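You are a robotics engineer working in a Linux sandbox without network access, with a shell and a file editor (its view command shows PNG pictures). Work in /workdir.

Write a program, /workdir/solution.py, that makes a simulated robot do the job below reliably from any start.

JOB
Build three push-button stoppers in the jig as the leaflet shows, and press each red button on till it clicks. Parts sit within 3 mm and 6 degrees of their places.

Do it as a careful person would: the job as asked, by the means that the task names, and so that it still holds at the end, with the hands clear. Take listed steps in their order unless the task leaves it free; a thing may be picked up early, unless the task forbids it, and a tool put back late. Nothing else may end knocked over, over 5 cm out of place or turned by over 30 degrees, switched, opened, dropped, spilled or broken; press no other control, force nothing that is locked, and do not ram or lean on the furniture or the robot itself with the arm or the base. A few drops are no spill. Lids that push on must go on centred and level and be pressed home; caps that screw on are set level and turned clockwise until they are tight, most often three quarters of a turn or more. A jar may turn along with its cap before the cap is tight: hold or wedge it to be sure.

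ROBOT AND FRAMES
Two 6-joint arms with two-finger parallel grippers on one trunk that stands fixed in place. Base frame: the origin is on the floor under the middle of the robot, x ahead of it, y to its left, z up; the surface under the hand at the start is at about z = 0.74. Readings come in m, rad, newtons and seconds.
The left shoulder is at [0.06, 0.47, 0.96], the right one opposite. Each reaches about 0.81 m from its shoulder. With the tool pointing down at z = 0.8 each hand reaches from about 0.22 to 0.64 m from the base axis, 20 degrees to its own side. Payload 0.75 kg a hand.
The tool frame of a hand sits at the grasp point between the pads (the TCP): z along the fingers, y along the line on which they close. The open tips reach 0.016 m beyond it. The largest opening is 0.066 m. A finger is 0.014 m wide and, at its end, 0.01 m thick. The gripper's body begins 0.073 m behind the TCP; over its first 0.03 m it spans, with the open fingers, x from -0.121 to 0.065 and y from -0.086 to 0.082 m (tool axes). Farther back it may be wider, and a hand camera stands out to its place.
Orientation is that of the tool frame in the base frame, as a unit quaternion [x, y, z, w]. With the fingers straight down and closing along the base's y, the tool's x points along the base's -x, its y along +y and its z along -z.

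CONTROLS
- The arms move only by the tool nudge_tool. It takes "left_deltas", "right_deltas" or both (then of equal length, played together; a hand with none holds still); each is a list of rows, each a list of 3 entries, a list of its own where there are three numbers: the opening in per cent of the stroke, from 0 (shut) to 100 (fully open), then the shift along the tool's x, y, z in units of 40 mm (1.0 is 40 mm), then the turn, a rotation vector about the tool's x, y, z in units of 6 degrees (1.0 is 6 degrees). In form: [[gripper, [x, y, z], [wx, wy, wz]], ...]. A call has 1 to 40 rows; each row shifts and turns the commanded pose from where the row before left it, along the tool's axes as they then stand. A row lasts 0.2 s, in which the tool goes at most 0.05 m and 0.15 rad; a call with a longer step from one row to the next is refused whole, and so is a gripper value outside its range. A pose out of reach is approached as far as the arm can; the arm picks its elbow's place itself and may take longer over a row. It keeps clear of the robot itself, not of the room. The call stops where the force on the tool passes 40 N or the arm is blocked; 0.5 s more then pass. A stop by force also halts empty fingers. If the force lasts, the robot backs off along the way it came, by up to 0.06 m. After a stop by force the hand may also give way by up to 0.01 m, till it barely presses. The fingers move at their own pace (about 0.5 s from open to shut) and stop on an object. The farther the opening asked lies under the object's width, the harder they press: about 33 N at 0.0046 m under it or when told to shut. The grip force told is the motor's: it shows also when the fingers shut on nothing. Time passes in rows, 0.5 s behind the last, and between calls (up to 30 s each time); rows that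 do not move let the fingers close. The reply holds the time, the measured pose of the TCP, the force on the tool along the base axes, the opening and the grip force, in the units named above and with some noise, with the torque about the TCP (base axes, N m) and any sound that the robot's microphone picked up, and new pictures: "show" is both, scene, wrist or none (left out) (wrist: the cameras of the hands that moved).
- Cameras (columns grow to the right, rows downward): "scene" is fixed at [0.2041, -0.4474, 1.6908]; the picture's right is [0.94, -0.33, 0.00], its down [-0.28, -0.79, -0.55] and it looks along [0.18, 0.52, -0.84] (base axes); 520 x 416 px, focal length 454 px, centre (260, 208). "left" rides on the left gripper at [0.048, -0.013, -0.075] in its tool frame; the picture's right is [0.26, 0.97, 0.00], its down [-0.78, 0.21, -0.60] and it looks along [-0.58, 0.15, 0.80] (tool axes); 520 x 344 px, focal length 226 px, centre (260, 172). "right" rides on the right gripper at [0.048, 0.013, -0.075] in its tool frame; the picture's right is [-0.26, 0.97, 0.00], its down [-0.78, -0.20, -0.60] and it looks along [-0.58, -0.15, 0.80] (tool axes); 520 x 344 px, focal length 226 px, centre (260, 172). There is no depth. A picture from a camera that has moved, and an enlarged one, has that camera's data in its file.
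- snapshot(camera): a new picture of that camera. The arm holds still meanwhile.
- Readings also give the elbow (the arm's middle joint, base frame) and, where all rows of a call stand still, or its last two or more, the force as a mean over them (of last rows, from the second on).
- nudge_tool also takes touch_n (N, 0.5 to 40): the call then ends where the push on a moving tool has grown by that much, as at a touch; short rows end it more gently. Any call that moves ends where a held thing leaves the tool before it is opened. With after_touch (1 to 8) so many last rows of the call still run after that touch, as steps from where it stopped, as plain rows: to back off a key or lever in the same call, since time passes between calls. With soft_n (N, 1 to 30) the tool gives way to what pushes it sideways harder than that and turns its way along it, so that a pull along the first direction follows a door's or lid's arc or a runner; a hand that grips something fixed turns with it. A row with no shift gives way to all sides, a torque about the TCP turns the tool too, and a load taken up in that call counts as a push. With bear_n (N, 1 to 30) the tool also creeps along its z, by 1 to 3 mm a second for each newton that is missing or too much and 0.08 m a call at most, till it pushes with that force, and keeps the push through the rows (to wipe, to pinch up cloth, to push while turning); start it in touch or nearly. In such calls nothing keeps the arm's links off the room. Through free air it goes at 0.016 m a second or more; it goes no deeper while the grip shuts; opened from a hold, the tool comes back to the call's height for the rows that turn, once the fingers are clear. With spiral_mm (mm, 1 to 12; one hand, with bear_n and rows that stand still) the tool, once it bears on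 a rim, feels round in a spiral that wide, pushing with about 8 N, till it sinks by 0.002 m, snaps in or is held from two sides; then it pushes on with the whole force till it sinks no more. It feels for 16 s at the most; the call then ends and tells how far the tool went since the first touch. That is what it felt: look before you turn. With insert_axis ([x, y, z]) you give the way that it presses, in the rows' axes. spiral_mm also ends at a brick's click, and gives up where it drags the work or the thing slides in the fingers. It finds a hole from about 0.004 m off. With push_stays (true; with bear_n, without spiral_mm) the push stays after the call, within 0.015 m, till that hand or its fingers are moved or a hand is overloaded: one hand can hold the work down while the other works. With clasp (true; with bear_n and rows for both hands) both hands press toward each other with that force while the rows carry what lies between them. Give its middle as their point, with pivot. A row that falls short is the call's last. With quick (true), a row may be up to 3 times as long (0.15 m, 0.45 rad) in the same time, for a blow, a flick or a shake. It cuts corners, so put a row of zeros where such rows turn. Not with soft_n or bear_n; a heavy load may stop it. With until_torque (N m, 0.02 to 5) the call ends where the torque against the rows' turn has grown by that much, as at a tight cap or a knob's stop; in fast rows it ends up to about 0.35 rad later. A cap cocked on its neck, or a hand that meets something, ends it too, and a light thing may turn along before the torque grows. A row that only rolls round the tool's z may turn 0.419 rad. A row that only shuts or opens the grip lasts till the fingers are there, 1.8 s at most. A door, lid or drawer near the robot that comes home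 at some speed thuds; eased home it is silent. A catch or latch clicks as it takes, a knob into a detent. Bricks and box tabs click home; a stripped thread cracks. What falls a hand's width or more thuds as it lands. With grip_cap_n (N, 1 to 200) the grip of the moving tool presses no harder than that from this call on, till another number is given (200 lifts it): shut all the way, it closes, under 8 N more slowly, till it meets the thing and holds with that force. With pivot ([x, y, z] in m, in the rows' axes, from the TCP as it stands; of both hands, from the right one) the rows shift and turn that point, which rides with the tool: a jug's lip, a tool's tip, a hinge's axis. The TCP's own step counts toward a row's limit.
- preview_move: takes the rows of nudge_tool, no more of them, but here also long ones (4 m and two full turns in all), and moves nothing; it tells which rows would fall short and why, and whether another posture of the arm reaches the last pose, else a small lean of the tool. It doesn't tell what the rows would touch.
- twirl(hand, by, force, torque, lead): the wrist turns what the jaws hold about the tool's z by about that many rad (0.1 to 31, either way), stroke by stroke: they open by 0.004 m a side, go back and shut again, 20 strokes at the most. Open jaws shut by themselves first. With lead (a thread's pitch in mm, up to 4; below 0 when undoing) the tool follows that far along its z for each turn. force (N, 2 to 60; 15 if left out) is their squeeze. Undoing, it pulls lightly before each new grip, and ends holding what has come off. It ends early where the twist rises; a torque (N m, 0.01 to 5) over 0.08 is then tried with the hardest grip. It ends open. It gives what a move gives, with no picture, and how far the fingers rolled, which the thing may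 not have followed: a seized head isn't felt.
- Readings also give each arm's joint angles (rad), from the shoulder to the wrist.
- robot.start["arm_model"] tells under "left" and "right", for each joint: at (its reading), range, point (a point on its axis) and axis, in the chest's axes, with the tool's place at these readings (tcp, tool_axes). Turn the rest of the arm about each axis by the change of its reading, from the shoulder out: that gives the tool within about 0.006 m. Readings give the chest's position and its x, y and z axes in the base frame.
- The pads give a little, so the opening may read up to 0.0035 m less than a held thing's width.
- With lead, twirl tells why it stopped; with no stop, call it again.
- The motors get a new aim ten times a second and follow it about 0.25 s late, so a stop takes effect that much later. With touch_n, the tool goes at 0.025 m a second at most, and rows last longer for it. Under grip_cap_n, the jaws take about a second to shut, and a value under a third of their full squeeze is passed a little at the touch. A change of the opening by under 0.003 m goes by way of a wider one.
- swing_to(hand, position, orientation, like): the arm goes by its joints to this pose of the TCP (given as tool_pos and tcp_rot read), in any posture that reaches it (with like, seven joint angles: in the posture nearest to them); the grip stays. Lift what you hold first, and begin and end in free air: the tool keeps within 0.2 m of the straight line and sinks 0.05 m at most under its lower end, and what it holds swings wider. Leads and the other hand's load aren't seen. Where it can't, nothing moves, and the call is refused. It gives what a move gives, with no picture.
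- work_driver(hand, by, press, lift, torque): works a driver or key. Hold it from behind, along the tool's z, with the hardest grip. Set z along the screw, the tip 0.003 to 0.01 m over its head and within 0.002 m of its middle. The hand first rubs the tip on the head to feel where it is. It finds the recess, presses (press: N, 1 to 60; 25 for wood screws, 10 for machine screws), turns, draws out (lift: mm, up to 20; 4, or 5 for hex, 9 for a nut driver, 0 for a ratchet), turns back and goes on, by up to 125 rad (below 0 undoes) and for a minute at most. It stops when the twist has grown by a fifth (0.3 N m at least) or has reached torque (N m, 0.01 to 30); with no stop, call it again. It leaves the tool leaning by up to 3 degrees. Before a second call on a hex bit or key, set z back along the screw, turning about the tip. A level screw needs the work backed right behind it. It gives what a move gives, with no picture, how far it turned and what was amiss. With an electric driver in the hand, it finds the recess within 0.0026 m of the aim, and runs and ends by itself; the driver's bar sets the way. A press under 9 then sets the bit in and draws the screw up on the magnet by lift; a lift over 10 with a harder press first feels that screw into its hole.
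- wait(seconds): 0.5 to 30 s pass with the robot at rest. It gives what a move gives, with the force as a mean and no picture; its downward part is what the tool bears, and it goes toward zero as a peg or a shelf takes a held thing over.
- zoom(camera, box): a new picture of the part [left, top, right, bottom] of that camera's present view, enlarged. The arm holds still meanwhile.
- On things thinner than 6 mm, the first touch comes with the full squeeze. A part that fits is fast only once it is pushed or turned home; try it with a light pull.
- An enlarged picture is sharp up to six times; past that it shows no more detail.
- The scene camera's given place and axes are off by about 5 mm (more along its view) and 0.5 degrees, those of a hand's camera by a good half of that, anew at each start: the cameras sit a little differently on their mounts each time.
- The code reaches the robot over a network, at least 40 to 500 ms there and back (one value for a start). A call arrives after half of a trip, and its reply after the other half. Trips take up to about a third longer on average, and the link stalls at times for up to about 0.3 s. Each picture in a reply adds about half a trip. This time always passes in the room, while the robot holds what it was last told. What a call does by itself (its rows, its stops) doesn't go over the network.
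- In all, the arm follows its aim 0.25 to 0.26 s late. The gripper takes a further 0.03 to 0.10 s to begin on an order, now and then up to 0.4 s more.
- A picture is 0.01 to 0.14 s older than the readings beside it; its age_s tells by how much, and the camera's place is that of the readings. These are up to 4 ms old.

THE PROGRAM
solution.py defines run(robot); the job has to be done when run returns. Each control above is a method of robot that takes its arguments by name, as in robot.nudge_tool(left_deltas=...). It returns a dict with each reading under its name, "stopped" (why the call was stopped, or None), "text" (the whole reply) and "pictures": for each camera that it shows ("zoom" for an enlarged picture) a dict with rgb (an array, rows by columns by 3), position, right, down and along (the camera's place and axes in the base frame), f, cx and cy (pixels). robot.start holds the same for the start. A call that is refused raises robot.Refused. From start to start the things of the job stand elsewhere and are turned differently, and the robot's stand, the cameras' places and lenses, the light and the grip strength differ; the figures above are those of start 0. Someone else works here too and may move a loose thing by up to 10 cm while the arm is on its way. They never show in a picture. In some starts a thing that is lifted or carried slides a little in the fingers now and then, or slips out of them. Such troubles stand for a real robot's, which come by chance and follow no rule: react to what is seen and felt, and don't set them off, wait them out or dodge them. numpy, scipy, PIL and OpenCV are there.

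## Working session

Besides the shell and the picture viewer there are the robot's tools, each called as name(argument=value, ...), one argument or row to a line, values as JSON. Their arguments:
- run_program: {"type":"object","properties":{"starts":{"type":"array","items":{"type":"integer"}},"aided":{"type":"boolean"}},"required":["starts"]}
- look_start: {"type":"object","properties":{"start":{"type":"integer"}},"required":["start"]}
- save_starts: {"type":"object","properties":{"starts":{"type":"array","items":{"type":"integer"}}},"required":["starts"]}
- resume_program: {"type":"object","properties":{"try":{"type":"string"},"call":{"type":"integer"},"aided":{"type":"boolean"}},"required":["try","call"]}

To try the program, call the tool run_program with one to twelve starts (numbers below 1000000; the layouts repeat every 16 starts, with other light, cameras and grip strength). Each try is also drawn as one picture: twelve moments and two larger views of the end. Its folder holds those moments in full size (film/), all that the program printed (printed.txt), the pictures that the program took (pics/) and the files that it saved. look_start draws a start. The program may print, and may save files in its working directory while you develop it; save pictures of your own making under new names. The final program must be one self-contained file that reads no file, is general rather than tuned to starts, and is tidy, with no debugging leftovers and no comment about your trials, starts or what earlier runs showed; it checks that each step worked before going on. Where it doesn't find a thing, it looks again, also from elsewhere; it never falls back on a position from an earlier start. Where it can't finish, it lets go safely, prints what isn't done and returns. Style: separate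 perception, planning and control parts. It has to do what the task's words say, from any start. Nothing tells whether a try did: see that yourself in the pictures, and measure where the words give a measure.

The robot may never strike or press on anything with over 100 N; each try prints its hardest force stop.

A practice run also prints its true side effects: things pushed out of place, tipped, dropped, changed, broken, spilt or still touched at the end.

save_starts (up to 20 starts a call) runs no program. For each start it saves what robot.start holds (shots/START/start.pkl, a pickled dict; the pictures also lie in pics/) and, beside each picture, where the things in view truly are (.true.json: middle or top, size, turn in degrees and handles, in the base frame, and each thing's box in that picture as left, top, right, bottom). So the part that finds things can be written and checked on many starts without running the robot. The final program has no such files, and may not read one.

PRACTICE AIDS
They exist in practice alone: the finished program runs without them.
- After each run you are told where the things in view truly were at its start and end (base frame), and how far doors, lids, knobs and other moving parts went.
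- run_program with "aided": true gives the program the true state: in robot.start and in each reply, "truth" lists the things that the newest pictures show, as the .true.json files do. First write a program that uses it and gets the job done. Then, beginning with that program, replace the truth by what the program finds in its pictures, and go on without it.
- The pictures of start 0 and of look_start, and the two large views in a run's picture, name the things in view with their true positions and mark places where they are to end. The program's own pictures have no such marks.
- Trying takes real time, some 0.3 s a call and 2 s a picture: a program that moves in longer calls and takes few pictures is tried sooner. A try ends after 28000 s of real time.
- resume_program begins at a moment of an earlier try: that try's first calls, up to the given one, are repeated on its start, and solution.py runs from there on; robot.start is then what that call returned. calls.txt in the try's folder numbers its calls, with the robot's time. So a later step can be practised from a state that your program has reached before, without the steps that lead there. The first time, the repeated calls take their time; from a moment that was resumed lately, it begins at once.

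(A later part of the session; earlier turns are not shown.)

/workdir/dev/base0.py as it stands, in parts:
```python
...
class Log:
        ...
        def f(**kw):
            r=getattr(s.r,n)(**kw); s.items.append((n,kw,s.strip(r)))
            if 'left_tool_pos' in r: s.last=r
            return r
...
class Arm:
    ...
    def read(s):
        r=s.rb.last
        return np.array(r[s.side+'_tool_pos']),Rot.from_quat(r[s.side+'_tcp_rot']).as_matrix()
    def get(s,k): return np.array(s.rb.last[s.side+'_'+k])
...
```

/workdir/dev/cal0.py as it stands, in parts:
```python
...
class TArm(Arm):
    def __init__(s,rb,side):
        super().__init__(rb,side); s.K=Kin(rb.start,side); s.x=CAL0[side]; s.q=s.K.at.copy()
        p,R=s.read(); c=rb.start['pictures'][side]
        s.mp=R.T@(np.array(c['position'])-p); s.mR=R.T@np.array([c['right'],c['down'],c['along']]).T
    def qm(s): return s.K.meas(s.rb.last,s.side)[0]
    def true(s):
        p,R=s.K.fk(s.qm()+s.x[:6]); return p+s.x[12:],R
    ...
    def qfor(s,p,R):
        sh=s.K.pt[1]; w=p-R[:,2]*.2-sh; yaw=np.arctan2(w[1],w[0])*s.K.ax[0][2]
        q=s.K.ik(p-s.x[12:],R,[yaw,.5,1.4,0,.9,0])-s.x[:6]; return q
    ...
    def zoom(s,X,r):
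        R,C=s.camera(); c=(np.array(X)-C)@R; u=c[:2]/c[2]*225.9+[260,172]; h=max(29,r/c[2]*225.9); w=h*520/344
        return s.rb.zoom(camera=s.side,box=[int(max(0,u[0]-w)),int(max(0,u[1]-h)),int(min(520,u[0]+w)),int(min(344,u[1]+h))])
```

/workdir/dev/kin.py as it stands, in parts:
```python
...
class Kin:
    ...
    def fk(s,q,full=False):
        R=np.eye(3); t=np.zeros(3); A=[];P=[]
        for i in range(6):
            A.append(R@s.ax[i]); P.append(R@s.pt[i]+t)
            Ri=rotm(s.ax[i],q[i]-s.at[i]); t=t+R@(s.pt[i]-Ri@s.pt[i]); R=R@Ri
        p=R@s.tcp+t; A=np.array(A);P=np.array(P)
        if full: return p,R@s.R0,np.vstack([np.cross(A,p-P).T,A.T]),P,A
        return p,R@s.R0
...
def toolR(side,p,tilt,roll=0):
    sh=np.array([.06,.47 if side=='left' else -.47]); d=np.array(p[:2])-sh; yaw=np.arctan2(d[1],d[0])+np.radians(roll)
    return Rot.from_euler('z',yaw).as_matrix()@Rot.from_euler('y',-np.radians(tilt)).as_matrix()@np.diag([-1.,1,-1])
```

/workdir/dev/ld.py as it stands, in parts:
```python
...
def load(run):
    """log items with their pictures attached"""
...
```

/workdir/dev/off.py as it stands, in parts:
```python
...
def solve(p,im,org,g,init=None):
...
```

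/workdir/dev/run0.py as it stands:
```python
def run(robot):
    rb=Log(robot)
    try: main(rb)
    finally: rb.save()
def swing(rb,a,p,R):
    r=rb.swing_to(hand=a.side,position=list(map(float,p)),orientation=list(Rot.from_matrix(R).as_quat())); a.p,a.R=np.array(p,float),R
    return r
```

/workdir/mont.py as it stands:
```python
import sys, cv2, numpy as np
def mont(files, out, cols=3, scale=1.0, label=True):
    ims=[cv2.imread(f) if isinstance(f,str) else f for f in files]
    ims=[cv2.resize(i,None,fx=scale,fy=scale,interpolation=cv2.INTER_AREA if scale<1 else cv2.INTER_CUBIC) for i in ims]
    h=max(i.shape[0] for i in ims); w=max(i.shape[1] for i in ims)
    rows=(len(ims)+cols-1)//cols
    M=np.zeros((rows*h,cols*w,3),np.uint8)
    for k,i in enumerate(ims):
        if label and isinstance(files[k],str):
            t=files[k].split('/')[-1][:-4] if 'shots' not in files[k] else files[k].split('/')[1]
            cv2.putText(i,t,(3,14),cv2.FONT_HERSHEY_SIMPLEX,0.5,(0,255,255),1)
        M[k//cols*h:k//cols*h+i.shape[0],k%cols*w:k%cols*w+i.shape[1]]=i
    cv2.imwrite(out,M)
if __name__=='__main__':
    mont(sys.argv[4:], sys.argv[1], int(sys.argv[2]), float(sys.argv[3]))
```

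```bash
cd /workdir && cat > dev/mot.py <<'EOF'
class MArm(TArm):
    """joint-level command tracking"""
    def __init__(s,rb,side):
        super().__init__(rb,side); s.qc=s.qm(); s.hist=[]; s.load=0
    def sag(s,q):
        p,R,J,P,A=s.K.fk(q,True); h=-np.cross(A,P[4]+R[:,2]*.1-P)[:,2]
        return np.array([0,.0415,.034,.05,.055,0])*h
    def fric(s,q): return np.array([.004,.002+.58*abs(s.sag(q)[1]),.010,.002,.002,.004])
    def sync(s,p,R):
        q=s.qfor(np.array(p,float),R); s.qc=q-s.sag(q); return swing(s.rb,s,*s.K.fk(s.qc))
    def send(s,qc,n=None,hold=0,ease=True,**kw):
        p1,R1=s.K.fk(qc); p0,R0=s.p,s.R; rv=Rot.from_matrix(R0.T@R1).as_rotvec()
        n=n or int(np.clip(np.ceil(max(np.linalg.norm(p1-p0)/.025,np.linalg.norm(rv)/.08)+1),1,38))
        t=np.arange(1,n+1)/n
        if ease: t=(1-np.cos(np.pi*t))/2
        rows=[]
        for u in t: rows+=s.rows(p0+u*(p1-p0),R0@Rot.from_rotvec(u*rv).as_matrix(),n=1)
        q0=s.qm(); qc0=s.qc; s.qc=np.array(qc)
        r=s.rb.nudge_tool(**{s.side+'_deltas':rows+[[s.g,[0,0,0],[0,0,0]]]*hold},**kw)
        s.hist.append((qc0,q0,s.qc,s.qm(),np.r_[s.get('force'),s.get('torque')],n,hold))
        if r['stopped']: print('STOPPED',r['stopped'])
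        return r
    def move(s,p,R,**kw):
        q=s.qfor(np.array(p,float),R); d=q-s.qm()
        return s.send(q-s.sag(q)+s.fric(q)*np.clip(d/.01,-1,1),**kw)
    def grip(s,g,hold=2,**kw):
        s.g=g; return s.rb.nudge_tool(**{s.side+'_deltas':[[s.g,[0,0,0],[0,0,0]]]*hold},**kw)
    def err(s,p,R,pt=(0,0,0)):
        p1,R1=s.true(); return p+R@pt-p1-R1@pt, Rot.from_matrix(R@R1.T).as_rotvec()
    def point(s,pt):
        p,R=s.true(); return p+R@pt
    def press(s):
        """how far the shoulder's command lies beyond free sliding, as height at the tool"""
        q=s.qm(); J=s.K.fk(q,True)[2]; return (s.qc-q+s.sag(q)-s.fric(q))[1]*-J[2,1]
    def steer(s,pt,xy,dz,n=1):
        q=s.qm(); p,R,J,_,_=s.K.fk(q+s.x[:6],True); J=J[:3]+np.cross(J[3:].T,R@pt).T
        e=np.r_[xy-s.point(pt)[:2],dz]; d=np.linalg.solve(J[:,[0,1,4]],e); sg=s.sag(q); f=s.fric(q); qc=s.qc.copy()
        qc[0]=q[0]+d[0]+np.clip(12*d[0],-.0045,.0045)
        if dz<0: qc[1]=max(qc[1],q[1]-sg[1]+f[1]-.001)+d[1]
        else: qc[1]=q[1]-sg[1]-f[1]+d[1]
        qc[2]=q[2]-sg[2] if abs(q[2]-sg[2]-qc[2])>.004 else qc[2]
        lag=q[4]-s.qc[4]; ex=sg[4]-np.sign(d[2])*f[4]
        qc[4]=q[4]+d[2]-(.5*lag+.5*ex)
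        s.send(qc,n=n,ease=False)
EOF
cat > dev/sk0.py <<'EOF'
Z0=.74
GR={'valve':(0.,.038,.008,'stopper valve',.0507),'seal':(.0125,.008,.017,'valve seal',.0112),'body':(.005,.033,.058,'stopper body',.0397),'spring':(.0125,.0185,.016,'button spring',.022),'button':(.012,.0065,.033,'push button',.012)}
def pct(w): return float(np.clip(w/.066*100,0,100))
def pose(a,kind,xy,zb,tilt,roll=0):
    d,h=GR[kind][:2]; R=toolR(a.side,xy,tilt,roll); return np.r_[xy,Z0+zb+h]-R[:,2]*d,R
def truth(r,kind,xy):
    T=[t for t in r.get('truth',[]) if t['name']==GR[kind][3]] if isinstance(r.get('truth'),list) else []
    if not T: return None
    return min(T,key=lambda t:np.linalg.norm(np.array(t['centre'][:2])-xy))
def show(a,kind,xy,tag):
    p,R=a.true(); r=a.zoom(p+R[:,2]*.025,.04); t=truth(r,kind,p[:2])
    if t: print(tag,kind,'rel',((np.array(t['centre'])-np.r_[xy,Z0+GR[kind][4]/2])*1e3).round(1),'tilt',t.get('tilt'),'w',a.get('grip_width'),a.get('gripper_force'))
def extra(r): return [l for l in r['text'].split('\n') if not l.startswith(('left','right','chest','clock'))]
def glide(a,pt,xy,z,stop=.005,step=.002,log=None):
    for k in range(60):
        P=a.point(pt); left=P[2]-z
        if log is not None: log.append(np.r_[P[:2]-xy,P[2]-Z0,a.press()]*1e3)
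        if left<.0004: return True
        if a.press()>stop: return False
        a.steer(pt,xy,-min(step,max(left,.001)))
def pick(a,kind,xy,tilt,roll=0,cap=15):
    p,R=pose(a,kind,xy,0,tilt,roll); a.g=pct(GR[kind][2]+.016); pt=np.array([0,0,GR[kind][0]]); h=GR[kind][1]
    a.move(p+[0,0,.1],R); a.sync(p+[0,0,.06],R); a.move(p+[0,0,.010],R,n=6); glide(a,pt,xy,Z0+h)
    a.grip(0,hold=7,grip_cap_n=cap); p,R=a.true(); a.foot=R.T@(np.r_[xy,Z0]-p); print('foot',a.foot*1e3); a.foot[1]=0
    a.move(p+[0,0,.02],R,n=4); a.move(p+[0,0,.10],R); show(a,kind,xy,'held')
def hover(a,xy,z,tilt,n=None):
    R=toolR(a.side,xy,tilt); a.move(np.r_[xy,Z0+z]-R@a.foot,R,n=n)
def peck(a,xy,z,tilt,depth=.004):
    L=[]; ok=glide(a,a.foot,xy,Z0+z-depth,log=L); L=np.array(L); k=np.argmin(abs(L[:,2]-z*1e3-.7))
    return ok,L,k
def up(a,xy,z):
    a.steer(a.foot,xy,Z0+z-a.point(a.foot)[2],n=4)
def release(a,kind,xy,w=.004):
    a.grip(pct(GR[kind][2]+w),hold=3); p,R=a.true(); a.move(p+[0,0,.05],R); show(a,kind,xy,'left')
def scan(a,kind,N,z,tilt,offs):
    hover(a,N,z+.035,tilt); hover(a,N,z+.012,tilt,n=5); good=[]
    for o in offs:
        xy=N+np.array(o)*1e-3; ok,L,k=peck(a,xy,z,tilt); at=L[k,:2]+o
        print('  ',o,'IN ' if ok else 'no ','at',at.round(1),'end',(L[-1]+np.r_[o,0,0]).round(1),len(L))
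        if ok: good.append(at)
        up(a,xy,z+.009)
    return N+np.mean(good,0)*1e-3 if good else N
EOF
cat dev/base0.py dev/kin.py dev/run0.py dev/cal0.py dev/mot.py dev/sk0.py > solution.py && cat >> solution.py <<'EOF'
def main(rb):
    a=MArm(rb,'left'); b=MArm(rb,'right'); b.sync([.3,-.35,.95],toolR('right',[.3,-.35],0))
    p=np.array([.36,.35,.92]); a.sync(p,toolR('left',p,8)); N=np.array([.44,.04]); T=8
    pick(a,'valve',np.array([.337,.426]),T); hover(a,N,.08,T); hover(a,N,.028,T); L=[]; glide(a,a.foot,N,Z0+.0135,log=L); print(np.array(L).T.round(1)); release(a,'valve',N)
    offs=[(0,0),(.8,0),(-.8,0),(0,.8),(0,-.8),(1.6,0),(-1.6,0),(0,1.6),(0,-1.6),(2.4,0),(-2.4,0),(0,2.4),(0,-2.4)]
    a.move([.44,.1,.87],toolR('left',[.44,.1],T))
    pick(a,'seal',np.array([.494,.297]),T); S=scan(a,'seal',N,.0643,T,offs); print('S',(S-N)*1e3)
    L=[]; glide(a,a.foot,S,Z0+.021,log=L,step=.003); print(np.array(L).T.round(1)); release(a,'seal',N)
    a.move([.44,.1,.87],toolR('left',[.44,.1],T))
    pick(a,'body',np.array([.41,.278]),T); S=scan(a,'body',N,.0543,T,offs); print('S',(S-N)*1e3)
    L=[]; glide(a,a.foot,S,Z0+.023,log=L,step=.003); print(np.array(L).T.round(1)); release(a,'body',N,.008)
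EOF
```

```text
(no output)
```

run_program(
  starts=[0],
  aided=true,
)

```text
start 0: the program ran to its end; ended at 269 s after 254 calls; force stops 0; side effects: none; picture: runs/013_start0/film.png
truly, at the start (base frame, m): stopper valve middle [0.337, 0.426, 0.765], turned 36.0 degrees; valve seal middle [0.517, 0.176, 0.746], turned -111.0 degrees; stopper body middle [0.41, 0.278, 0.76], turned 9.0 degrees; button spring middle [0.396, -0.154, 0.751], turned -143.0 degrees; stopper valve middle [0.608, 0.211, 0.765], turned -72.0 degrees; valve seal middle [0.664, 0.324, 0.746], turned 94.0 degrees; stopper body middle [0.345, -0.078, 0.76], turned -3.0 degrees; button spring middle [0.558, -0.066, 0.751], turned 16.0 degrees; stopper valve middle [0.603, 0.054, 0.765], turned 33.0 degrees; valve seal middle [0.494, 0.297, 0.746], turned -173.0 degrees; stopper body middle [0.623, -0.222, 0.76], turned 177.0 degrees; button spring middle [0.394, -0.239, 0.751], turned -16.0 degrees; push button middle [0.351, -0.161, 0.746], turned -99.0 degrees; push button middle [0.461, -0.225, 0.746], turned 172.0 degrees; push button middle [0.474, -0.301, 0.746], turned -73.0 degrees
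truly, at the end (base frame, m): stopper valve middle [0.44, 0.041, 0.779], turned 0.0 degrees; valve seal middle [0.517, 0.176, 0.746], turned -111.0 degrees; stopper body middle [0.44, 0.041, 0.781], turned -11.0 degrees; button spring middle [0.396, -0.154, 0.751], turned -143.0 degrees; stopper valve middle [0.608, 0.211, 0.765], turned -72.0 degrees; valve seal middle [0.664, 0.324, 0.746], turned 94.0 degrees; stopper body middle [0.345, -0.078, 0.76], turned -3.0 degrees; button spring middle [0.558, -0.066, 0.751], turned 16.0 degrees; stopper valve middle [0.603, 0.054, 0.765], turned 33.0 degrees; valve seal middle [0.439, 0.041, 0.764], turned 159.0 degrees; stopper body middle [0.623, -0.222, 0.76], turned 177.0 degrees; button spring middle [0.394, -0.239, 0.751], turned -16.0 degrees; push button middle [0.351, -0.161, 0.746], turned -99.0 degrees; push button middle [0.461, -0.225, 0.746], turned 172.0 degrees; push button middle [0.474, -0.301, 0.746], turned -73.0 degrees; leaflet middle [0.834, 0.094, 0.873], turned -93.0 degrees
lve rel [ 1.   0.  13.7] tilt 0 w 0.0118 0.2
foot [ 2.8061  1.3387 20.6524]
held seal rel [  1.   -2.  100.4] tilt 3 w 0.0154 14.5
   (0, 0) no  at [-1.9  1.5] end [ 0.8 -1.  65.5  6.3] 8
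   (0.8, 0) IN  at [-0.3  0.2] end [ 1.1 -1.  60.1  0.1] 6
   (-0.8, 0) IN  at [-2.3 -0.2] end [-2.   0.7 56.9 -4.6] 5
   (0, 0.8) IN  at [-0.9  1.5] end [-0.3  1.5 58.3 -1.8] 8
   (0, -0.8) IN  at [-0.4  0. ] end [-0.9 -0.2 57.2 -2. ] 7
   (1.6, 0) IN  at [-1.4  1.3] end [ 0.9 -0.4 58.6 -2.5] 5
   (-1.6, 0) IN  at [-2.9  0.5] end [-1.2 -0.7 59.6 -1.1] 6
   (0, 1.6) IN  at [-1.5  1.1] end [-1.7  2.7 57.6 -3.2] 5
   (0, -1.6) no  at [-0.5 -0.6] end [ 0.5 -2.  63.5  6.6] 10
   (2.4, 0) no  at [ 2.9 -0.4] end [ 3.2 -0.9 65.4  6.4] 9
   (-2.4, 0) IN  at [-2.6 -0.8] end [-3.2  1.2 57.  -1.1] 6
   (0, 2.4) IN  at [-1.7  2.4] end [-1.7  2.1 59.  -2.7] 6
   (0, -2.4) no  at [ 0.1 -3.1] end [ 0.1 -3.1 65.2  5.2] 8
S [-1.5538  0.667 ]
[[  0.9   0.6  -0.8  -0.6  -1.5   0.2   1.5  -0.7  -2.3  -0.2  -1.   -0.6  -0.6  -0.9]
 [ -2.4  -0.9   0.2   0.8   1.6  -0.4  -1.7   1.3   0.5  -1.    0.3  -0.6   0.2   0.8]
 [ 73.1  71.8  66.8  63.9  57.7  54.   51.8  46.1  40.8  38.3  33.5  28.6  23.8  19.5]
 [-19.    1.   -0.6  -0.9  -4.1  -1.6   0.1  -2.6  -2.8  -0.2  -2.   -2.6  -2.2  -2.1]]
left seal rel [-1.   1.  18.4] tilt 0 w 0.0211 0.2
foot [ 3.6452 -0.872  35.8798]
held body rel [  0.    0.  101.1] tilt 1 w 0.0568 16.1
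   (0, 0) IN  at [-0.2  0.1] end [-0.6  0.6 49.9 -2.3] 5
   (0.8, 0) IN  at [-0.1  1. ] end [ 0.9 -0.4 49.4 -1.6] 6
   (-0.8, 0) IN  at [-1.6  1. ] end [-2.2  2.  47.2 -1.3] 6
   (0, 0.8) IN  at [-0.4  0.9] end [-1.2  2.1 50.5 -4.1] 5
   (0, -0.8) IN  at [ 0.5 -1.9] end [-0.4 -0.9 50.   1. ] 6
   (1.6, 0) IN  at [0.5 1.9] end [ 2.3  0.1 50.7 -3.4] 5
   (-1.6, 0) IN  at [-1.5  1.8] end [-2.1  1.3 48.5 -3. ] 6
   (0, 1.6) IN  at [-0.   1.1] end [-2.9  5.3 47.8 -2.2] 6
   (0, -1.6) IN  at [-0.6 -0.3] end [ 0.3 -1.4 49.3  1.7] 8
   (2.4, 0) IN  at [ 2.9 -0.3] end [ 1.7  1.8 49.6 -2.2] 6
   (-2.4, 0) IN  at [-2.5  0.7] end [-2.9  0.6 48.5 -1.6] 7
   (0, 2.4) IN  at [1.2 1.5] end [-0.7  2.2 50.4 -1.2] 6
   (0, -2.4) IN  at [-1.6 -1.9] end [-1.1 -1.3 47.3 -4.4] 5
S [-0.2606  0.4292]
[[  1.2  -0.9  -1.5   0.7   0.8   1.   -0.3   0.2  -0.7  -0.8]
 [ -3.4   1.3   0.7   0.7   1.   -0.1   0.1   0.4   1.5   1.1]
 [ 62.5  58.3  53.4  49.9  45.5  41.1  36.9  33.2  28.3  23. ]
 [-18.9  -1.8  -2.4  -1.2  -2.1  -2.1  -1.7  -1.1  -2.5  -3.1]]
left body rel [ 0.   1.  21.2] tilt 0 w 0.0658 0.0
```

```bash
cd /workdir && cat runs/013_start0/printed.txt
```

```text
foot [ 5.9733 -0.0715 37.1532]
held valve rel [  1.    0.  100.7] tilt 0 w 0.0067 22.3
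[[-0.9 -1.7 -1.9 -1.   0.3  0.4  0.4  0.3  0.3  0.4  0.3]
 [ 0.7  0.5  1.3  0.9 -0.3 -0.4 -0.4 -0.4 -0.1 -0.2 -0.2]
 [27.3 22.  17.7 14.1 14.2 14.1 14.1 14.1 14.2 14.1 14.1]
 [ 1.3 -1.9 -2.8 -2.5  0.2  1.   2.   3.1  3.4  4.3  5.3]]
left valve rel [ 1.   0.  13.7] tilt 0 w 0.0118 0.2
foot [ 2.8061  1.3387 20.6524]
held seal rel [  1.   -2.  100.4] tilt 3 w 0.0154 14.5
   (0, 0) no  at [-1.9  1.5] end [ 0.8 -1.  65.5  6.3] 8
   (0.8, 0) IN  at [-0.3  0.2] end [ 1.1 -1.  60.1  0.1] 6
   (-0.8, 0) IN  at [-2.3 -0.2] end [-2.   0.7 56.9 -4.6] 5
   (0, 0.8) IN  at [-0.9  1.5] end [-0.3  1.5 58.3 -1.8] 8
   (0, -0.8) IN  at [-0.4  0. ] end [-0.9 -0.2 57.2 -2. ] 7
   (1.6, 0) IN  at [-1.4  1.3] end [ 0.9 -0.4 58.6 -2.5] 5
   (-1.6, 0) IN  at [-2.9  0.5] end [-1.2 -0.7 59.6 -1.1] 6
   (0, 1.6) IN  at [-1.5  1.1] end [-1.7  2.7 57.6 -3.2] 5
   (0, -1.6) no  at [-0.5 -0.6] end [ 0.5 -2.  63.5  6.6] 10
   (2.4, 0) no  at [ 2.9 -0.4] end [ 3.2 -0.9 65.4  6.4] 9
   (-2.4, 0) IN  at [-2.6 -0.8] end [-3.2  1.2 57.  -1.1] 6
   (0, 2.4) IN  at [-1.7  2.4] end [-1.7  2.1 59.  -2.7] 6
   (0, -2.4) no  at [ 0.1 -3.1] end [ 0.1 -3.1 65.2  5.2] 8
S [-1.5538  0.667 ]
[[  0.9   0.6  -0.8  -0.6  -1.5   0.2   1.5  -0.7  -2.3  -0.2  -1.   -0.6  -0.6  -0.9]
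 [ -2.4  -0.9   0.2   0.8   1.6  -0.4  -1.7   1.3   0.5  -1.    0.3  -0.6   0.2   0.8]
 [ 73.1  71.8  66.8  63.9  57.7  54.   51.8  46.1  40.8  38.3  33.5  28.6  23.8  19.5]
 [-19.    1.   -0.6  -0.9  -4.1  -1.6   0.1  -2.6  -2.8  -0.2  -2.   -2.6  -2.2  -2.1]]
left seal rel [-1.   1.  18.4] tilt 0 w 0.0211 0.2
foot [ 3.6452 -0.872  35.8798]
held body rel [  0.    0.  101.1] tilt 1 w 0.0568 16.1
   (0, 0) IN  at [-0.2  0.1] end [-0.6  0.6 49.9 -2.3] 5
   (0.8, 0) IN  at [-0.1  1. ] end [ 0.9 -0.4 49.4 -1.6] 6
   (-0.8, 0) IN  at [-1.6  1. ] end [-2.2  2.  47.2 -1.3] 6
   (0, 0.8) IN  at [-0.4  0.9] end [-1.2  2.1 50.5 -4.1] 5
   (0, -0.8) IN  at [ 0.5 -1.9] end [-0.4 -0.9 50.   1. ] 6
   (1.6, 0) IN  at [0.5 1.9] end [ 2.3  0.1 50.7 -3.4] 5
   (-1.6, 0) IN  at [-1.5  1.8] end [-2.1  1.3 48.5 -3. ] 6
   (0, 1.6) IN  at [-0.   1.1] end [-2.9  5.3 47.8 -2.2] 6
   (0, -1.6) IN  at [-0.6 -0.3] end [ 0.3 -1.4 49.3  1.7] 8
   (2.4, 0) IN  at [ 2.9 -0.3] end [ 1.7  1.8 49.6 -2.2] 6
   (-2.4, 0) IN  at [-2.5  0.7] end [-2.9  0.6 48.5 -1.6] 7
   (0, 2.4) IN  at [1.2 1.5] end [-0.7  2.2 50.4 -1.2] 6
   (0, -2.4) IN  at [-1.6 -1.9] end [-1.1 -1.3 47.3 -4.4] 5
S [-0.2606  0.4292]
[[  1.2  -0.9  -1.5   0.7   0.8   1.   -0.3   0.2  -0.7  -0.8]
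 [ -3.4   1.3   0.7   0.7   1.   -0.1   0.1   0.4   1.5   1.1]
 [ 62.5  58.3  53.4  49.9  45.5  41.1  36.9  33.2  28.3  23. ]
 [-18.9  -1.8  -2.4  -1.2  -2.1  -2.1  -1.7  -1.1  -2.5  -3.1]]
left body rel [ 0.   1.  21.2] tilt 0 w 0.0658 0.0
```

```bash
cd /workdir && python3 - <<'EOF'
s=open('dev/mot.py').read()
i=s.index('    def steer(')
s=s[:i]+'''    def steer(s,pt,xy,dz,n=1,first=False):
        q=s.qm(); p,R,J,_,_=s.K.fk(q+s.x[:6],True); J=(J[:3]+np.cross(J[3:].T,R@pt).T)[:,[0,1,4]]
        fb=np.linalg.solve(J,np.r_[xy-s.point(pt)[:2],0]); ff=np.linalg.solve(J,[0,0,dz]); sg=s.sag(q); f=s.fric(q); qc=s.qc.copy()
        if first:
            qc[1]=q[1]-sg[1]-np.sign(dz)*(f[1]-.004); qc[2]=q[2]-sg[2]
        qc[0]=q[0]+fb[0]+np.clip(10*fb[0],-.0045,.0045)
        qc[[1,4]]+=(ff+.65*fb)[1:]
        s.send(qc,n=n,ease=False)
'''
open('dev/mot.py','w').write(s)
s=open('dev/sk0.py').read()
s=s.replace("a.steer(pt,xy,-min(step,max(left,.001)))","a.steer(pt,xy,-min(step,max(left,.001)),first=k==0)").replace("a.point(a.foot)[2],n=4)","a.point(a.foot)[2],n=4,first=True)").replace("stop=.005","stop=.004")
open('dev/sk0.py','w').write(s)
s=open('dev/cal0.py').read()
s=s.replace("        p,R=s.read(); c=rb.start['pictures'][side]\n        s.mp=R.T@(np.array(c['position'])-p); s.mR=R.T@np.array([c['right'],c['down'],c['along']]).T\n",
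"        st=pickle.load(open('/workdir/shots/0/start.pkl','rb')) if False else None\n        sg=-1 if side=='left' else 1\n        s.mp=np.array([.048,.013*sg,-.075]); s.mR=Rot.from_matrix(np.array([[-.26*sg,.97,0],[-.78,-.205*sg,-.6],[-.58,-.15*sg,.8]]).T).as_matrix()\n")
open('dev/cal0.py','w').write(s)
EOF
tail -3 runs/013_start0/calls.txt | cut -c1-200
cat dev/base0.py dev/kin.py dev/run0.py dev/cal0.py dev/mot.py dev/sk0.py > solution.py && cat >> solution.py <<'EOF'
def main(rb):
    print(list(rb.start))
    a=MArm(rb,'left'); b=MArm(rb,'right'); N=np.array([.44,.0405]); T=20
    p,R=a.true(); a.sync(p+[0,0,.03],R); a.move([.3,.35,.95],toolR('left',[.3,.35],0))
    b.sync([.4,-.2,.9],toolR('right',[.4,-.2],T))
    offs=[(0,0),(1.5,0),(-1.5,0),(0,1.5),(0,-1.5),(3,0),(-3,0),(0,3),(0,-3)]
    pick(b,'spring',np.array([.396,-.154]),T); hover(b,N,.1,T); hover(b,N,.08,T); L=[]; glide(b,b.foot,N,Z0+.048,log=L); print(np.array(L).T.round(1)); release(b,'spring',N)
    pick(b,'button',np.array([.461,-.225]),T); hover(b,N,.1,T); hover(b,N,.078,T,n=5)
    for o in offs:
        xy=N+np.array(o)*1e-3; L=[]; glide(b,b.foot,xy,Z0+.055,log=L,stop=.003); L=np.array(L); print(o,(L[:,:2]+o).T.round(1).tolist(),L[:,2].round(1),extra(rb.last)); up(b,xy,.076)
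    L=[]; glide(b,b.foot,N,Z0+.055,log=L,stop=.003); show(b,'button',N,'on')
EOF
```

```text
252 267.4 s nudge_tool
253 268.8 s nudge_tool
254 268.9 s zoom
```

resume_program(
  try="runs/013_start0",
  call=253,
  aided=true,
)

```text
start 0: the program ran to its end; ended at 340 s after 56 calls; force stops 0; side effects: none; picture: runs/014_start0/film.png
truly, at the start (base frame, m): stopper valve middle [0.337, 0.426, 0.765], turned 36.0 degrees; valve seal middle [0.517, 0.176, 0.746], turned -111.0 degrees; stopper body middle [0.41, 0.278, 0.76], turned 9.0 degrees; button spring middle [0.396, -0.154, 0.751], turned -143.0 degrees; stopper valve middle [0.608, 0.211, 0.765], turned -72.0 degrees; valve seal middle [0.664, 0.324, 0.746], turned 94.0 degrees; stopper body middle [0.345, -0.078, 0.76], turned -3.0 degrees; button spring middle [0.558, -0.066, 0.751], turned 16.0 degrees; stopper valve middle [0.603, 0.054, 0.765], turned 33.0 degrees; valve seal middle [0.494, 0.297, 0.746], turned -173.0 degrees; stopper body middle [0.623, -0.222, 0.76], turned 177.0 degrees; button spring middle [0.394, -0.239, 0.751], turned -16.0 degrees; push button middle [0.351, -0.161, 0.746], turned -99.0 degrees; push button middle [0.461, -0.225, 0.746], turned 172.0 degrees; push button middle [0.474, -0.301, 0.746], turned -73.0 degrees
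truly, at the end (base frame, m): stopper valve middle [0.439, 0.04, 0.779], turned 6.0 degrees; valve seal middle [0.517, 0.176, 0.746], turned -111.0 degrees; stopper body middle [0.465, -0.218, 0.766], turned -38.0 degrees; button spring middle [0.467, -0.204, 0.767], turned -169.0 degrees; stopper valve middle [0.608, 0.211, 0.765], turned -72.0 degrees; valve seal middle [0.664, 0.324, 0.746], turned 94.0 degrees; stopper body middle [0.345, -0.078, 0.76], turned -3.0 degrees; button spring middle [0.558, -0.066, 0.751], turned 16.0 degrees; stopper valve middle [0.603, 0.054, 0.765], turned 33.0 degrees; valve seal middle [0.439, 0.04, 0.764], turned 157.0 degrees; stopper body middle [0.623, -0.222, 0.76], turned 177.0 degrees; button spring middle [0.394, -0.239, 0.751], turned -16.0 degrees; push button middle [0.351, -0.161, 0.746], turned -99.0 degrees; push button middle [0.474, -0.301, 0.746], turned -73.0 degrees; ribbed pressure screw middle [0.375, 0.615, 0.753], turned -90.0 degrees; leaflet middle [0.834, 0.094, 0.873], turned -93.0 degrees
['stopped', 'text', 'clock', 'left_tool_pos', 'left_tcp_rot', 'left_force', 'left_torque', 'left_grip_width', 'left_gripper_force', 'left_joint angles', 'left_elbow', 'right_tool_pos', 'right_tcp_rot', 'right_force', 'right_torque', 'right_grip_width', 'right_gripper_force', 'right_joint angles', 'right_elbow', "left joints allow a turn about the tool's z of", 'chest position', 'chest axes', 'truth', 'pictures', 'arm_model']
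foot [ 5.9587  0.0737 28.2933]
held spring rel [  0.   1. 101.] tilt 1 w 0.0144 12.9
[[ 1.2 -0.5 -0.7 -0.8 -0.3 -0.5  0.4  0.7  0.9 -0.5 -0.8 -0.6  0.7  1.1 -0.9 -0.9]
 [-0.7  0.1 -0.  -0.3  0.3 -0.3  1.1  0.9  0.4 -0.1 -0.7 -0.7  1.1  1.8 -0.9 -0.6]
 [79.4 77.4 74.7 71.2 71.3 67.7 68.3 66.1 65.1 62.6 58.9 56.3 56.7 55.3 50.5 47.7]
 [-1.3 -2.3 -3.  -4.7 -2.5 -4.2 -2.3 -2.7 -1.8 -2.  -3.6 -4.1 -2.1 -2.  -5.  -6.1]]
left spring rel [ 2.   2.5 91. ] tilt 4 w 0.0186 0.0
foot [ 35.331  -26.5473  42.7489]
STOPPED stopped in row 4 (right hand): the held thing left the tool; the commanded pose is now the measured one
held button rel [ 2. -1.  0.] tilt 0 w 0.0 10.0
(0, 0) [[3.1, -4.2], [-6.4, -17.4]] [58.5 27.4] []
(1.5, 0) [[-10.0], [-22.8]] [43.7] []
(-1.5, 0) [[-8.1], [-20.6]] [45.9] []
(0, 1.5) [[-8.1], [-21.2]] [45.] []
(0, -1.5) [[-8.5], [-21.5]] [44.8] []
(3, 0) [[-9.8], [-21.1]] [44.4] []
(-3, 0) [[-8.5], [-20.3]] [43.3] []
(0, 3) [[-11.4], [-22.7]] [44.9] []
(0, -3) [[-10.3], [-21.7]] [44.9] []
on button rel [ -89.  -201.5    0. ] tilt 0 w 0.0 10.4
```

```bash
cd /workdir && ls runs/014_start0/pics runs/014_start0/film; python3 mont.py tmp/a.png 3 1 $(ls runs/014_start0/pics/*zoom*.png | tail -4) $(ls runs/014_start0/film/* | head -5)
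```

```text
runs/014_start0/film:
00_0s.png
01_23s.png
02_38s.png
03_61s.png
04_83s.png
05_106s.png
06_125s.png
07_156s.png
08_195s.png
09_241s.png
10_281s.png
11_340s.png

runs/014_start0/pics:
307_zoom.json
307_zoom.png
328_zoom.json
328_zoom.png
336_zoom.json
336_zoom.png
350_zoom.json
350_zoom.png
```

View /workdir/tmp/a.png

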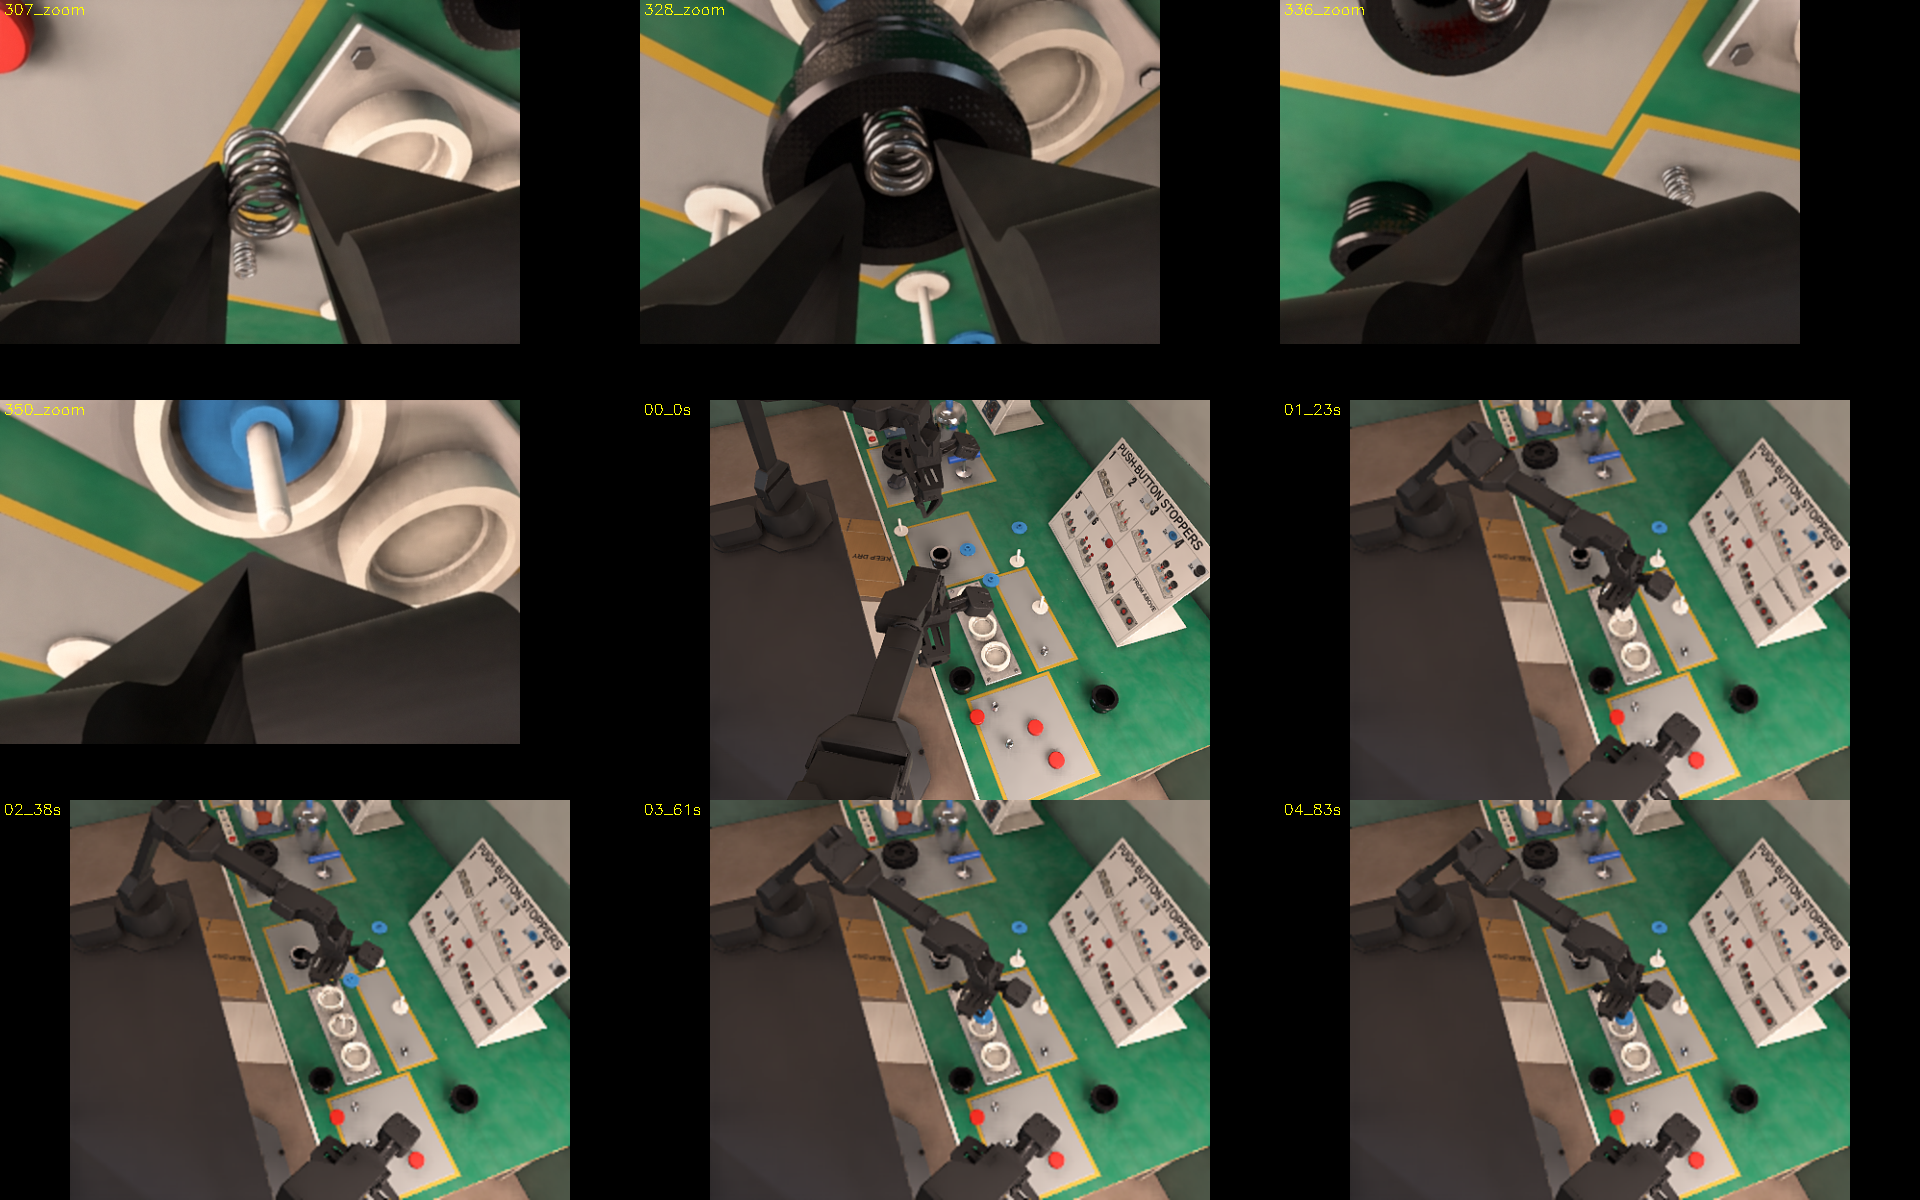

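```bash
cd /workdir && sed -i 's/glide(b,b.foot,N,Z0+.048,log=L)/glide(b,b.foot,N,Z0+.055,log=L)/; /print(list(rb.start))/d' solution.py
```

```text
(no output)
```

resume_program(
  try="runs/013_start0",
  call=253,
  aided=true,
)

```text
start 0: the program ran to its end; ended at 421 s after 147 calls; force stops 0; side effects: stop valve1 is still touched; picture: runs/015_start0/film.png
truly, at the start (base frame, m): stopper valve middle [0.337, 0.426, 0.765], turned 36.0 degrees; valve seal middle [0.517, 0.176, 0.746], turned -111.0 degrees; stopper body middle [0.41, 0.278, 0.76], turned 9.0 degrees; button spring middle [0.396, -0.154, 0.751], turned -143.0 degrees; stopper valve middle [0.608, 0.211, 0.765], turned -72.0 degrees; valve seal middle [0.664, 0.324, 0.746], turned 94.0 degrees; stopper body middle [0.345, -0.078, 0.76], turned -3.0 degrees; button spring middle [0.558, -0.066, 0.751], turned 16.0 degrees; stopper valve middle [0.603, 0.054, 0.765], turned 33.0 degrees; valve seal middle [0.494, 0.297, 0.746], turned -173.0 degrees; stopper body middle [0.623, -0.222, 0.76], turned 177.0 degrees; button spring middle [0.394, -0.239, 0.751], turned -16.0 degrees; push button middle [0.351, -0.161, 0.746], turned -99.0 degrees; push button middle [0.461, -0.225, 0.746], turned 172.0 degrees; push button middle [0.474, -0.301, 0.746], turned -73.0 degrees
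truly, at the end (base frame, m): stopper valve middle [0.44, 0.039, 0.779], turned 6.0 degrees; valve seal middle [0.517, 0.176, 0.746], turned -111.0 degrees; stopper body middle [0.44, 0.039, 0.781], turned -9.0 degrees; button spring middle [0.439, 0.039, 0.786], turned -130.0 degrees; stopper valve middle [0.608, 0.211, 0.765], turned -72.0 degrees; valve seal middle [0.664, 0.324, 0.746], turned 94.0 degrees; stopper body middle [0.345, -0.078, 0.76], turned -3.0 degrees; button spring middle [0.558, -0.066, 0.751], turned 16.0 degrees; stopper valve middle [0.603, 0.054, 0.765], turned 33.0 degrees; stopper body middle [0.623, -0.222, 0.76], turned 177.0 degrees; button spring middle [0.394, -0.239, 0.751], turned -16.0 degrees; push button middle [0.351, -0.161, 0.746], turned -99.0 degrees; push button middle [0.513, -0.252, 0.746], turned 168.0 degrees; push button middle [0.474, -0.301, 0.746], turned -73.0 degrees; ribbed pressure screw middle [0.375, 0.615, 0.753], turned -90.0 degrees; leaflet middle [0.834, 0.094, 0.873], turned -93.0 degrees
foot [ 5.875   0.0072 29.3894]
held spring rel [  0.  -1. 101.] tilt 0 w 0.0143 12.5
[[-0.2 -1.  -0.9  0.8  1.5 -1.6 -0.3  0.6  0.8 -1.2  0.6  1.4 -0.2 -0.1 -0.6]
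 [ 0.4 -0.5 -1.8  1.   0.4 -2.6  0.   0.9  0.9 -1.8  0.6  1.7 -0.4 -0.  -0.5]
 [78.8 78.3 73.9 73.4 72.6 66.3 67.5 65.5 63.4 58.9 58.6 58.7 56.6 55.7 53.3]
 [ 0.9 -0.5 -2.5 -2.1 -0.6 -4.  -1.3 -1.6  0.4 -2.1 -1.2  0.3  0.5  1.4  0.1]]
left spring rel [-1.  -0.5 35. ] tilt 0 w 0.0203 0.1
foot [ 5.5187 -3.293  18.9069]
held button rel [ 52. -27.   0.] tilt 0 w 0.0001 4.8
(0, 0) [[-1.0, 0.0, -0.3, -0.2, 0.4, 0.9, 2.2, 1.7, 1.2], [-3.0, -1.1, -1.8, -1.5, -0.5, 0.3, 2.0, 1.8, 0.8]] [72.5 71.9 68.4 65.1 64.4 64.  64.9 64.6 63.8] []
(1.5, 0) [[-1.9, 1.2, 2.2, 3.0, 3.7, 3.6], [-2.9, -1.7, -2.5, -0.8, 0.3, 0.7]] [73.8 73.9 69.7 68.9 69.1 68.5] []
(-1.5, 0) [[1.7, 0.7, -1.5, -2.2, -0.9, 0.0, -2.0, -1.4, -0.9, -0.1], [-1.8, 0.4, 0.2, -1.6, 0.1, 1.1, -0.8, -0.4, 0.2, 1.1]] [74.8 75.2 71.9 68.3 68.8 69.  64.1 64.1 64.2 64.4] []
(0, 1.5) [[-1.3, 0.1, 1.4, 0.3, 0.5, -0.0, 0.2, 0.6, 1.0, 1.2], [1.3, 1.3, 1.7, 0.5, 1.2, 0.7, 0.9, 1.7, 2.2, 3.1]] [76.1 76.  74.3 71.4 71.4 66.6 65.8 64.4 64.1 64.4] []
(0, -1.5) [[-0.9, 0.7, 1.0, 0.6, 1.0, -0.5, -0.0, 0.6, 0.7, 1.0, 0.9], [0.9, -1.2, -1.5, -1.2, -0.1, -0.4, -0.4, -0.4, -0.4, 0.0, -0.2]] [72.5 69.8 67.9 66.4 66.1 64.6 64.1 64.2 64.1 63.8 63.8] []
(3, 0) [[-2.0, 2.0, 2.9, 3.8, 4.7, 4.5, 3.5, 3.5, 3.5, 3.7], [-4.0, -1.4, -1.0, 0.7, 2.1, 1.6, 0.4, 0.1, 0.2, 0.5]] [71.6 70.2 67.9 67.5 68.  66.9 64.4 64.1 64.1 64.1] []
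(-3, 0) [[3.2, -3.0, -3.4, -4.7, -2.5, -1.3, -2.0, -3.9, -1.8, -2.2, -2.1, -2.1], [0.6, 1.4, -0.7, -0.4, 0.6, 1.7, 0.6, -1.7, 1.2, 0.7, 1.0, 0.8]] [77.  76.1 74.4 71.4 70.8 70.2 68.4 63.4 64.4 64.1 64.  64. ] []
(0, 3) [[-2.3, -0.7, -0.9, -1.0, 0.3, 0.7, -0.4, -0.1, 0.5, 1.3, 0.7], [-0.2, 2.2, 2.1, 1.6, 3.4, 4.0, 3.4, 3.2, 3.7, 4.6, 3.6]] [75.1 74.2 71.6 68.4 67.8 67.4 64.  63.9 64.  64.3 64. ] []
(0, -3) [[1.1, -0.1, 0.5, 0.3, 1.1], [4.1, -3.2, -3.2, -3.3, -1.6]] [77.1 73.6 73.6 71.9 72.2] []
on button rel [ -89.  -201.5    0. ] tilt 0 w 0.0001 4.9
```

```bash
cd /workdir
grep -n "zoom" runs/015_start0/calls.txt | tail -4; sed -i 's/np.clip(10\*fb\[0\],-.0045,.0045)/np.clip(3*fb[0],-.003,.003)/' dev/mot.py
cat dev/base0.py dev/kin.py dev/run0.py dev/cal0.py dev/mot.py dev/sk0.py > solution.py && cat >> solution.py <<'EOF'
def main(rb):
    b=MArm(rb,'right'); N=np.array([.4395,.0395]); T=20
    p,R=b.true(); b.sync(p+[0,0,.02],R)
    offs=[(0,0),(1.5,0),(-1.5,0),(0,1.5),(0,-1.5),(3,0),(-3,0),(0,3),(0,-3)]
    pick(b,'button',np.array([.474,-.301]),T); hover(b,N,.1,T); hover(b,N,.078,T,n=5)
    for o in offs:
        xy=N+np.array(o)*1e-3; L=[]; glide(b,b.foot,xy,Z0+.055,log=L,stop=.004); L=np.array(L); print(o,(L[-5:,:2]+o).T.round(1).tolist(),L[:,2].round(1),extra(rb.last)); up(b,xy,.076)
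    L=[]; glide(b,b.foot,N,Z0+.055,log=L,stop=.003); show(b,'button',N,'on')
EOF
```

```text
269:269 287.7 s zoom
288:288 307.0 s zoom
302:302 327.4 s zoom
400:400 420.9 s zoom
```

resume_program(
  try="runs/015_start0",
  call=287,
  aided=true,
)

```text
start 0: the program ran to its end; ended at 430 s after 121 calls; force stops 0; side effects: stop valve1 is still touched; picture: runs/016_start0/film.png
truly, at the start (base frame, m): stopper valve middle [0.337, 0.426, 0.765], turned 36.0 degrees; valve seal middle [0.517, 0.176, 0.746], turned -111.0 degrees; stopper body middle [0.41, 0.278, 0.76], turned 9.0 degrees; button spring middle [0.396, -0.154, 0.751], turned -143.0 degrees; stopper valve middle [0.608, 0.211, 0.765], turned -72.0 degrees; valve seal middle [0.664, 0.324, 0.746], turned 94.0 degrees; stopper body middle [0.345, -0.078, 0.76], turned -3.0 degrees; button spring middle [0.558, -0.066, 0.751], turned 16.0 degrees; stopper valve middle [0.603, 0.054, 0.765], turned 33.0 degrees; valve seal middle [0.494, 0.297, 0.746], turned -173.0 degrees; stopper body middle [0.623, -0.222, 0.76], turned 177.0 degrees; button spring middle [0.394, -0.239, 0.751], turned -16.0 degrees; push button middle [0.351, -0.161, 0.746], turned -99.0 degrees; push button middle [0.461, -0.225, 0.746], turned 172.0 degrees; push button middle [0.474, -0.301, 0.746], turned -73.0 degrees
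truly, at the end (base frame, m): stopper valve middle [0.441, 0.042, 0.78], turned 5.0 degrees; valve seal middle [0.517, 0.176, 0.746], turned -111.0 degrees; stopper body middle [0.441, 0.042, 0.783], turned -10.0 degrees; button spring middle [0.442, 0.041, 0.788], turned -128.0 degrees; stopper valve middle [0.608, 0.211, 0.765], turned -72.0 degrees; valve seal middle [0.664, 0.324, 0.746], turned 94.0 degrees; stopper body middle [0.345, -0.078, 0.76], turned -3.0 degrees; button spring middle [0.558, -0.066, 0.751], turned 16.0 degrees; stopper valve middle [0.603, 0.054, 0.765], turned 33.0 degrees; stopper body middle [0.623, -0.222, 0.76], turned 177.0 degrees; button spring middle [0.394, -0.239, 0.751], turned -16.0 degrees; push button middle [0.351, -0.161, 0.746], turned -99.0 degrees; push button middle [0.461, -0.225, 0.746], turned 172.0 degrees; push button middle [0.417, -0.318, 0.746], turned -71.0 degrees; ribbed pressure screw middle [0.375, 0.615, 0.753], turned -90.0 degrees; leaflet middle [0.834, 0.094, 0.873], turned -93.0 degrees
foot [ 5.4419  0.799  19.1554]
held button rel [-57. -17.   0.] tilt 0 w 0.0002 26.0
(0, 0) [[-0.6, 1.1, 1.4, 0.6, 0.6], [-2.3, 0.4, 0.8, -0.2, -0.1]] [75.6 74.1 72.8 70.9 70.7 64.7 65.1 64.7 64.  63.9] []
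(1.5, 0) [[1.5, 2.4, 2.8, 3.3, 3.1], [-2.7, -1.4, -0.2, 0.7, 0.5]] [75.6 74.2 74.7 73.2 70.2 64.2 63.8 64.1 64.4 64.4] []
(-1.5, 0) [[-1.6, -1.4, -1.2, -1.0, -0.7], [-0.4, -0.4, -0.1, 0.4, 1.7]] [74.  74.6 72.1 71.9 66.5 65.1 63.3 63.3 63.3 63.8] []
(0, 1.5) [[1.5, 1.9, 1.8, 2.0, 2.0], [1.0, 1.8, 1.8, 2.2, 2.2]] [73.5 74.6 70.  65.9 66.2 64.  64.  64.1 63.9 64.  64. ] []
(0, -1.5) [[-1.6, -1.6, 1.2, 0.1, 0.7], [-2.6, -2.2, 0.6, -0.7, 0.1]] [70.3 70.5 69.  68.2 64.4 62.8 64.  63.3 63.4] []
(3, 0) [[4.0, 1.6, 2.2, 2.6, 4.1], [1.9, -0.7, 0.1, 0.5, 1.9]] [76.2 74.8 69.4 67.2 67.9 67.4 63.9 63.9 64.  64.3] []
(-3, 0) [[-3.0, -2.8, -1.6, -2.3, -2.2], [-0.0, 0.1, 1.9, 1.0, 1.1]] [77.1 75.5 72.7 71.9 71.5 66.5 62.9 63.2 63.2 63.8 63.2 63.2] []
(0, 3) [[0.3, 0.8, 2.1, 0.8, 0.1], [3.8, 4.5, 6.0, 4.4, 3.2]] [71.4 68.5 67.5 65.8 64.  64.3 64.3 64.9 64.3 63.8] []
(0, -3) [[1.2, 1.4, 1.6, 1.8, 1.3], [-2.3, -2.2, -1.8, -1.5, -2.2]] [71.4 71.7 70.1 64.6 64.4 63.  63.2 63.2 63.4 63.5 63. ] []
on button rel [ -88.5 -200.5    0. ] tilt 0 w 0.0002 25.9
```

```bash
cd /workdir && python3 - <<'EOF'
s=open('dev/sk0.py').read()
s=s.replace("a.move(p+[0,0,.1],R); a.sync(p+[0,0,.06],R); a.move","""a.move(p+[0,0,.1],R); a.sync(p+[0,0,.06],R)
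    t=truth(a.grip(a.g,hold=1,show='wrist'),kind,xy); print('seen at',t['centre'],a.rb.last['clock'])
    if np.linalg.norm(t['centre'][:2]-xy)>.003: return pick(a,kind,np.array(t['centre'][:2]),tilt,roll,cap)
    a.move""")
open('dev/sk0.py','w').write(s)
m=open('solution.py').read(); m=m[m.index('def main'):]
open('solution.py','w').write(''.join(open('dev/%s.py'%f).read() for f in ('base0','kin','run0','cal0','mot','sk0'))+m)
EOF
```

```text
(no output)
```

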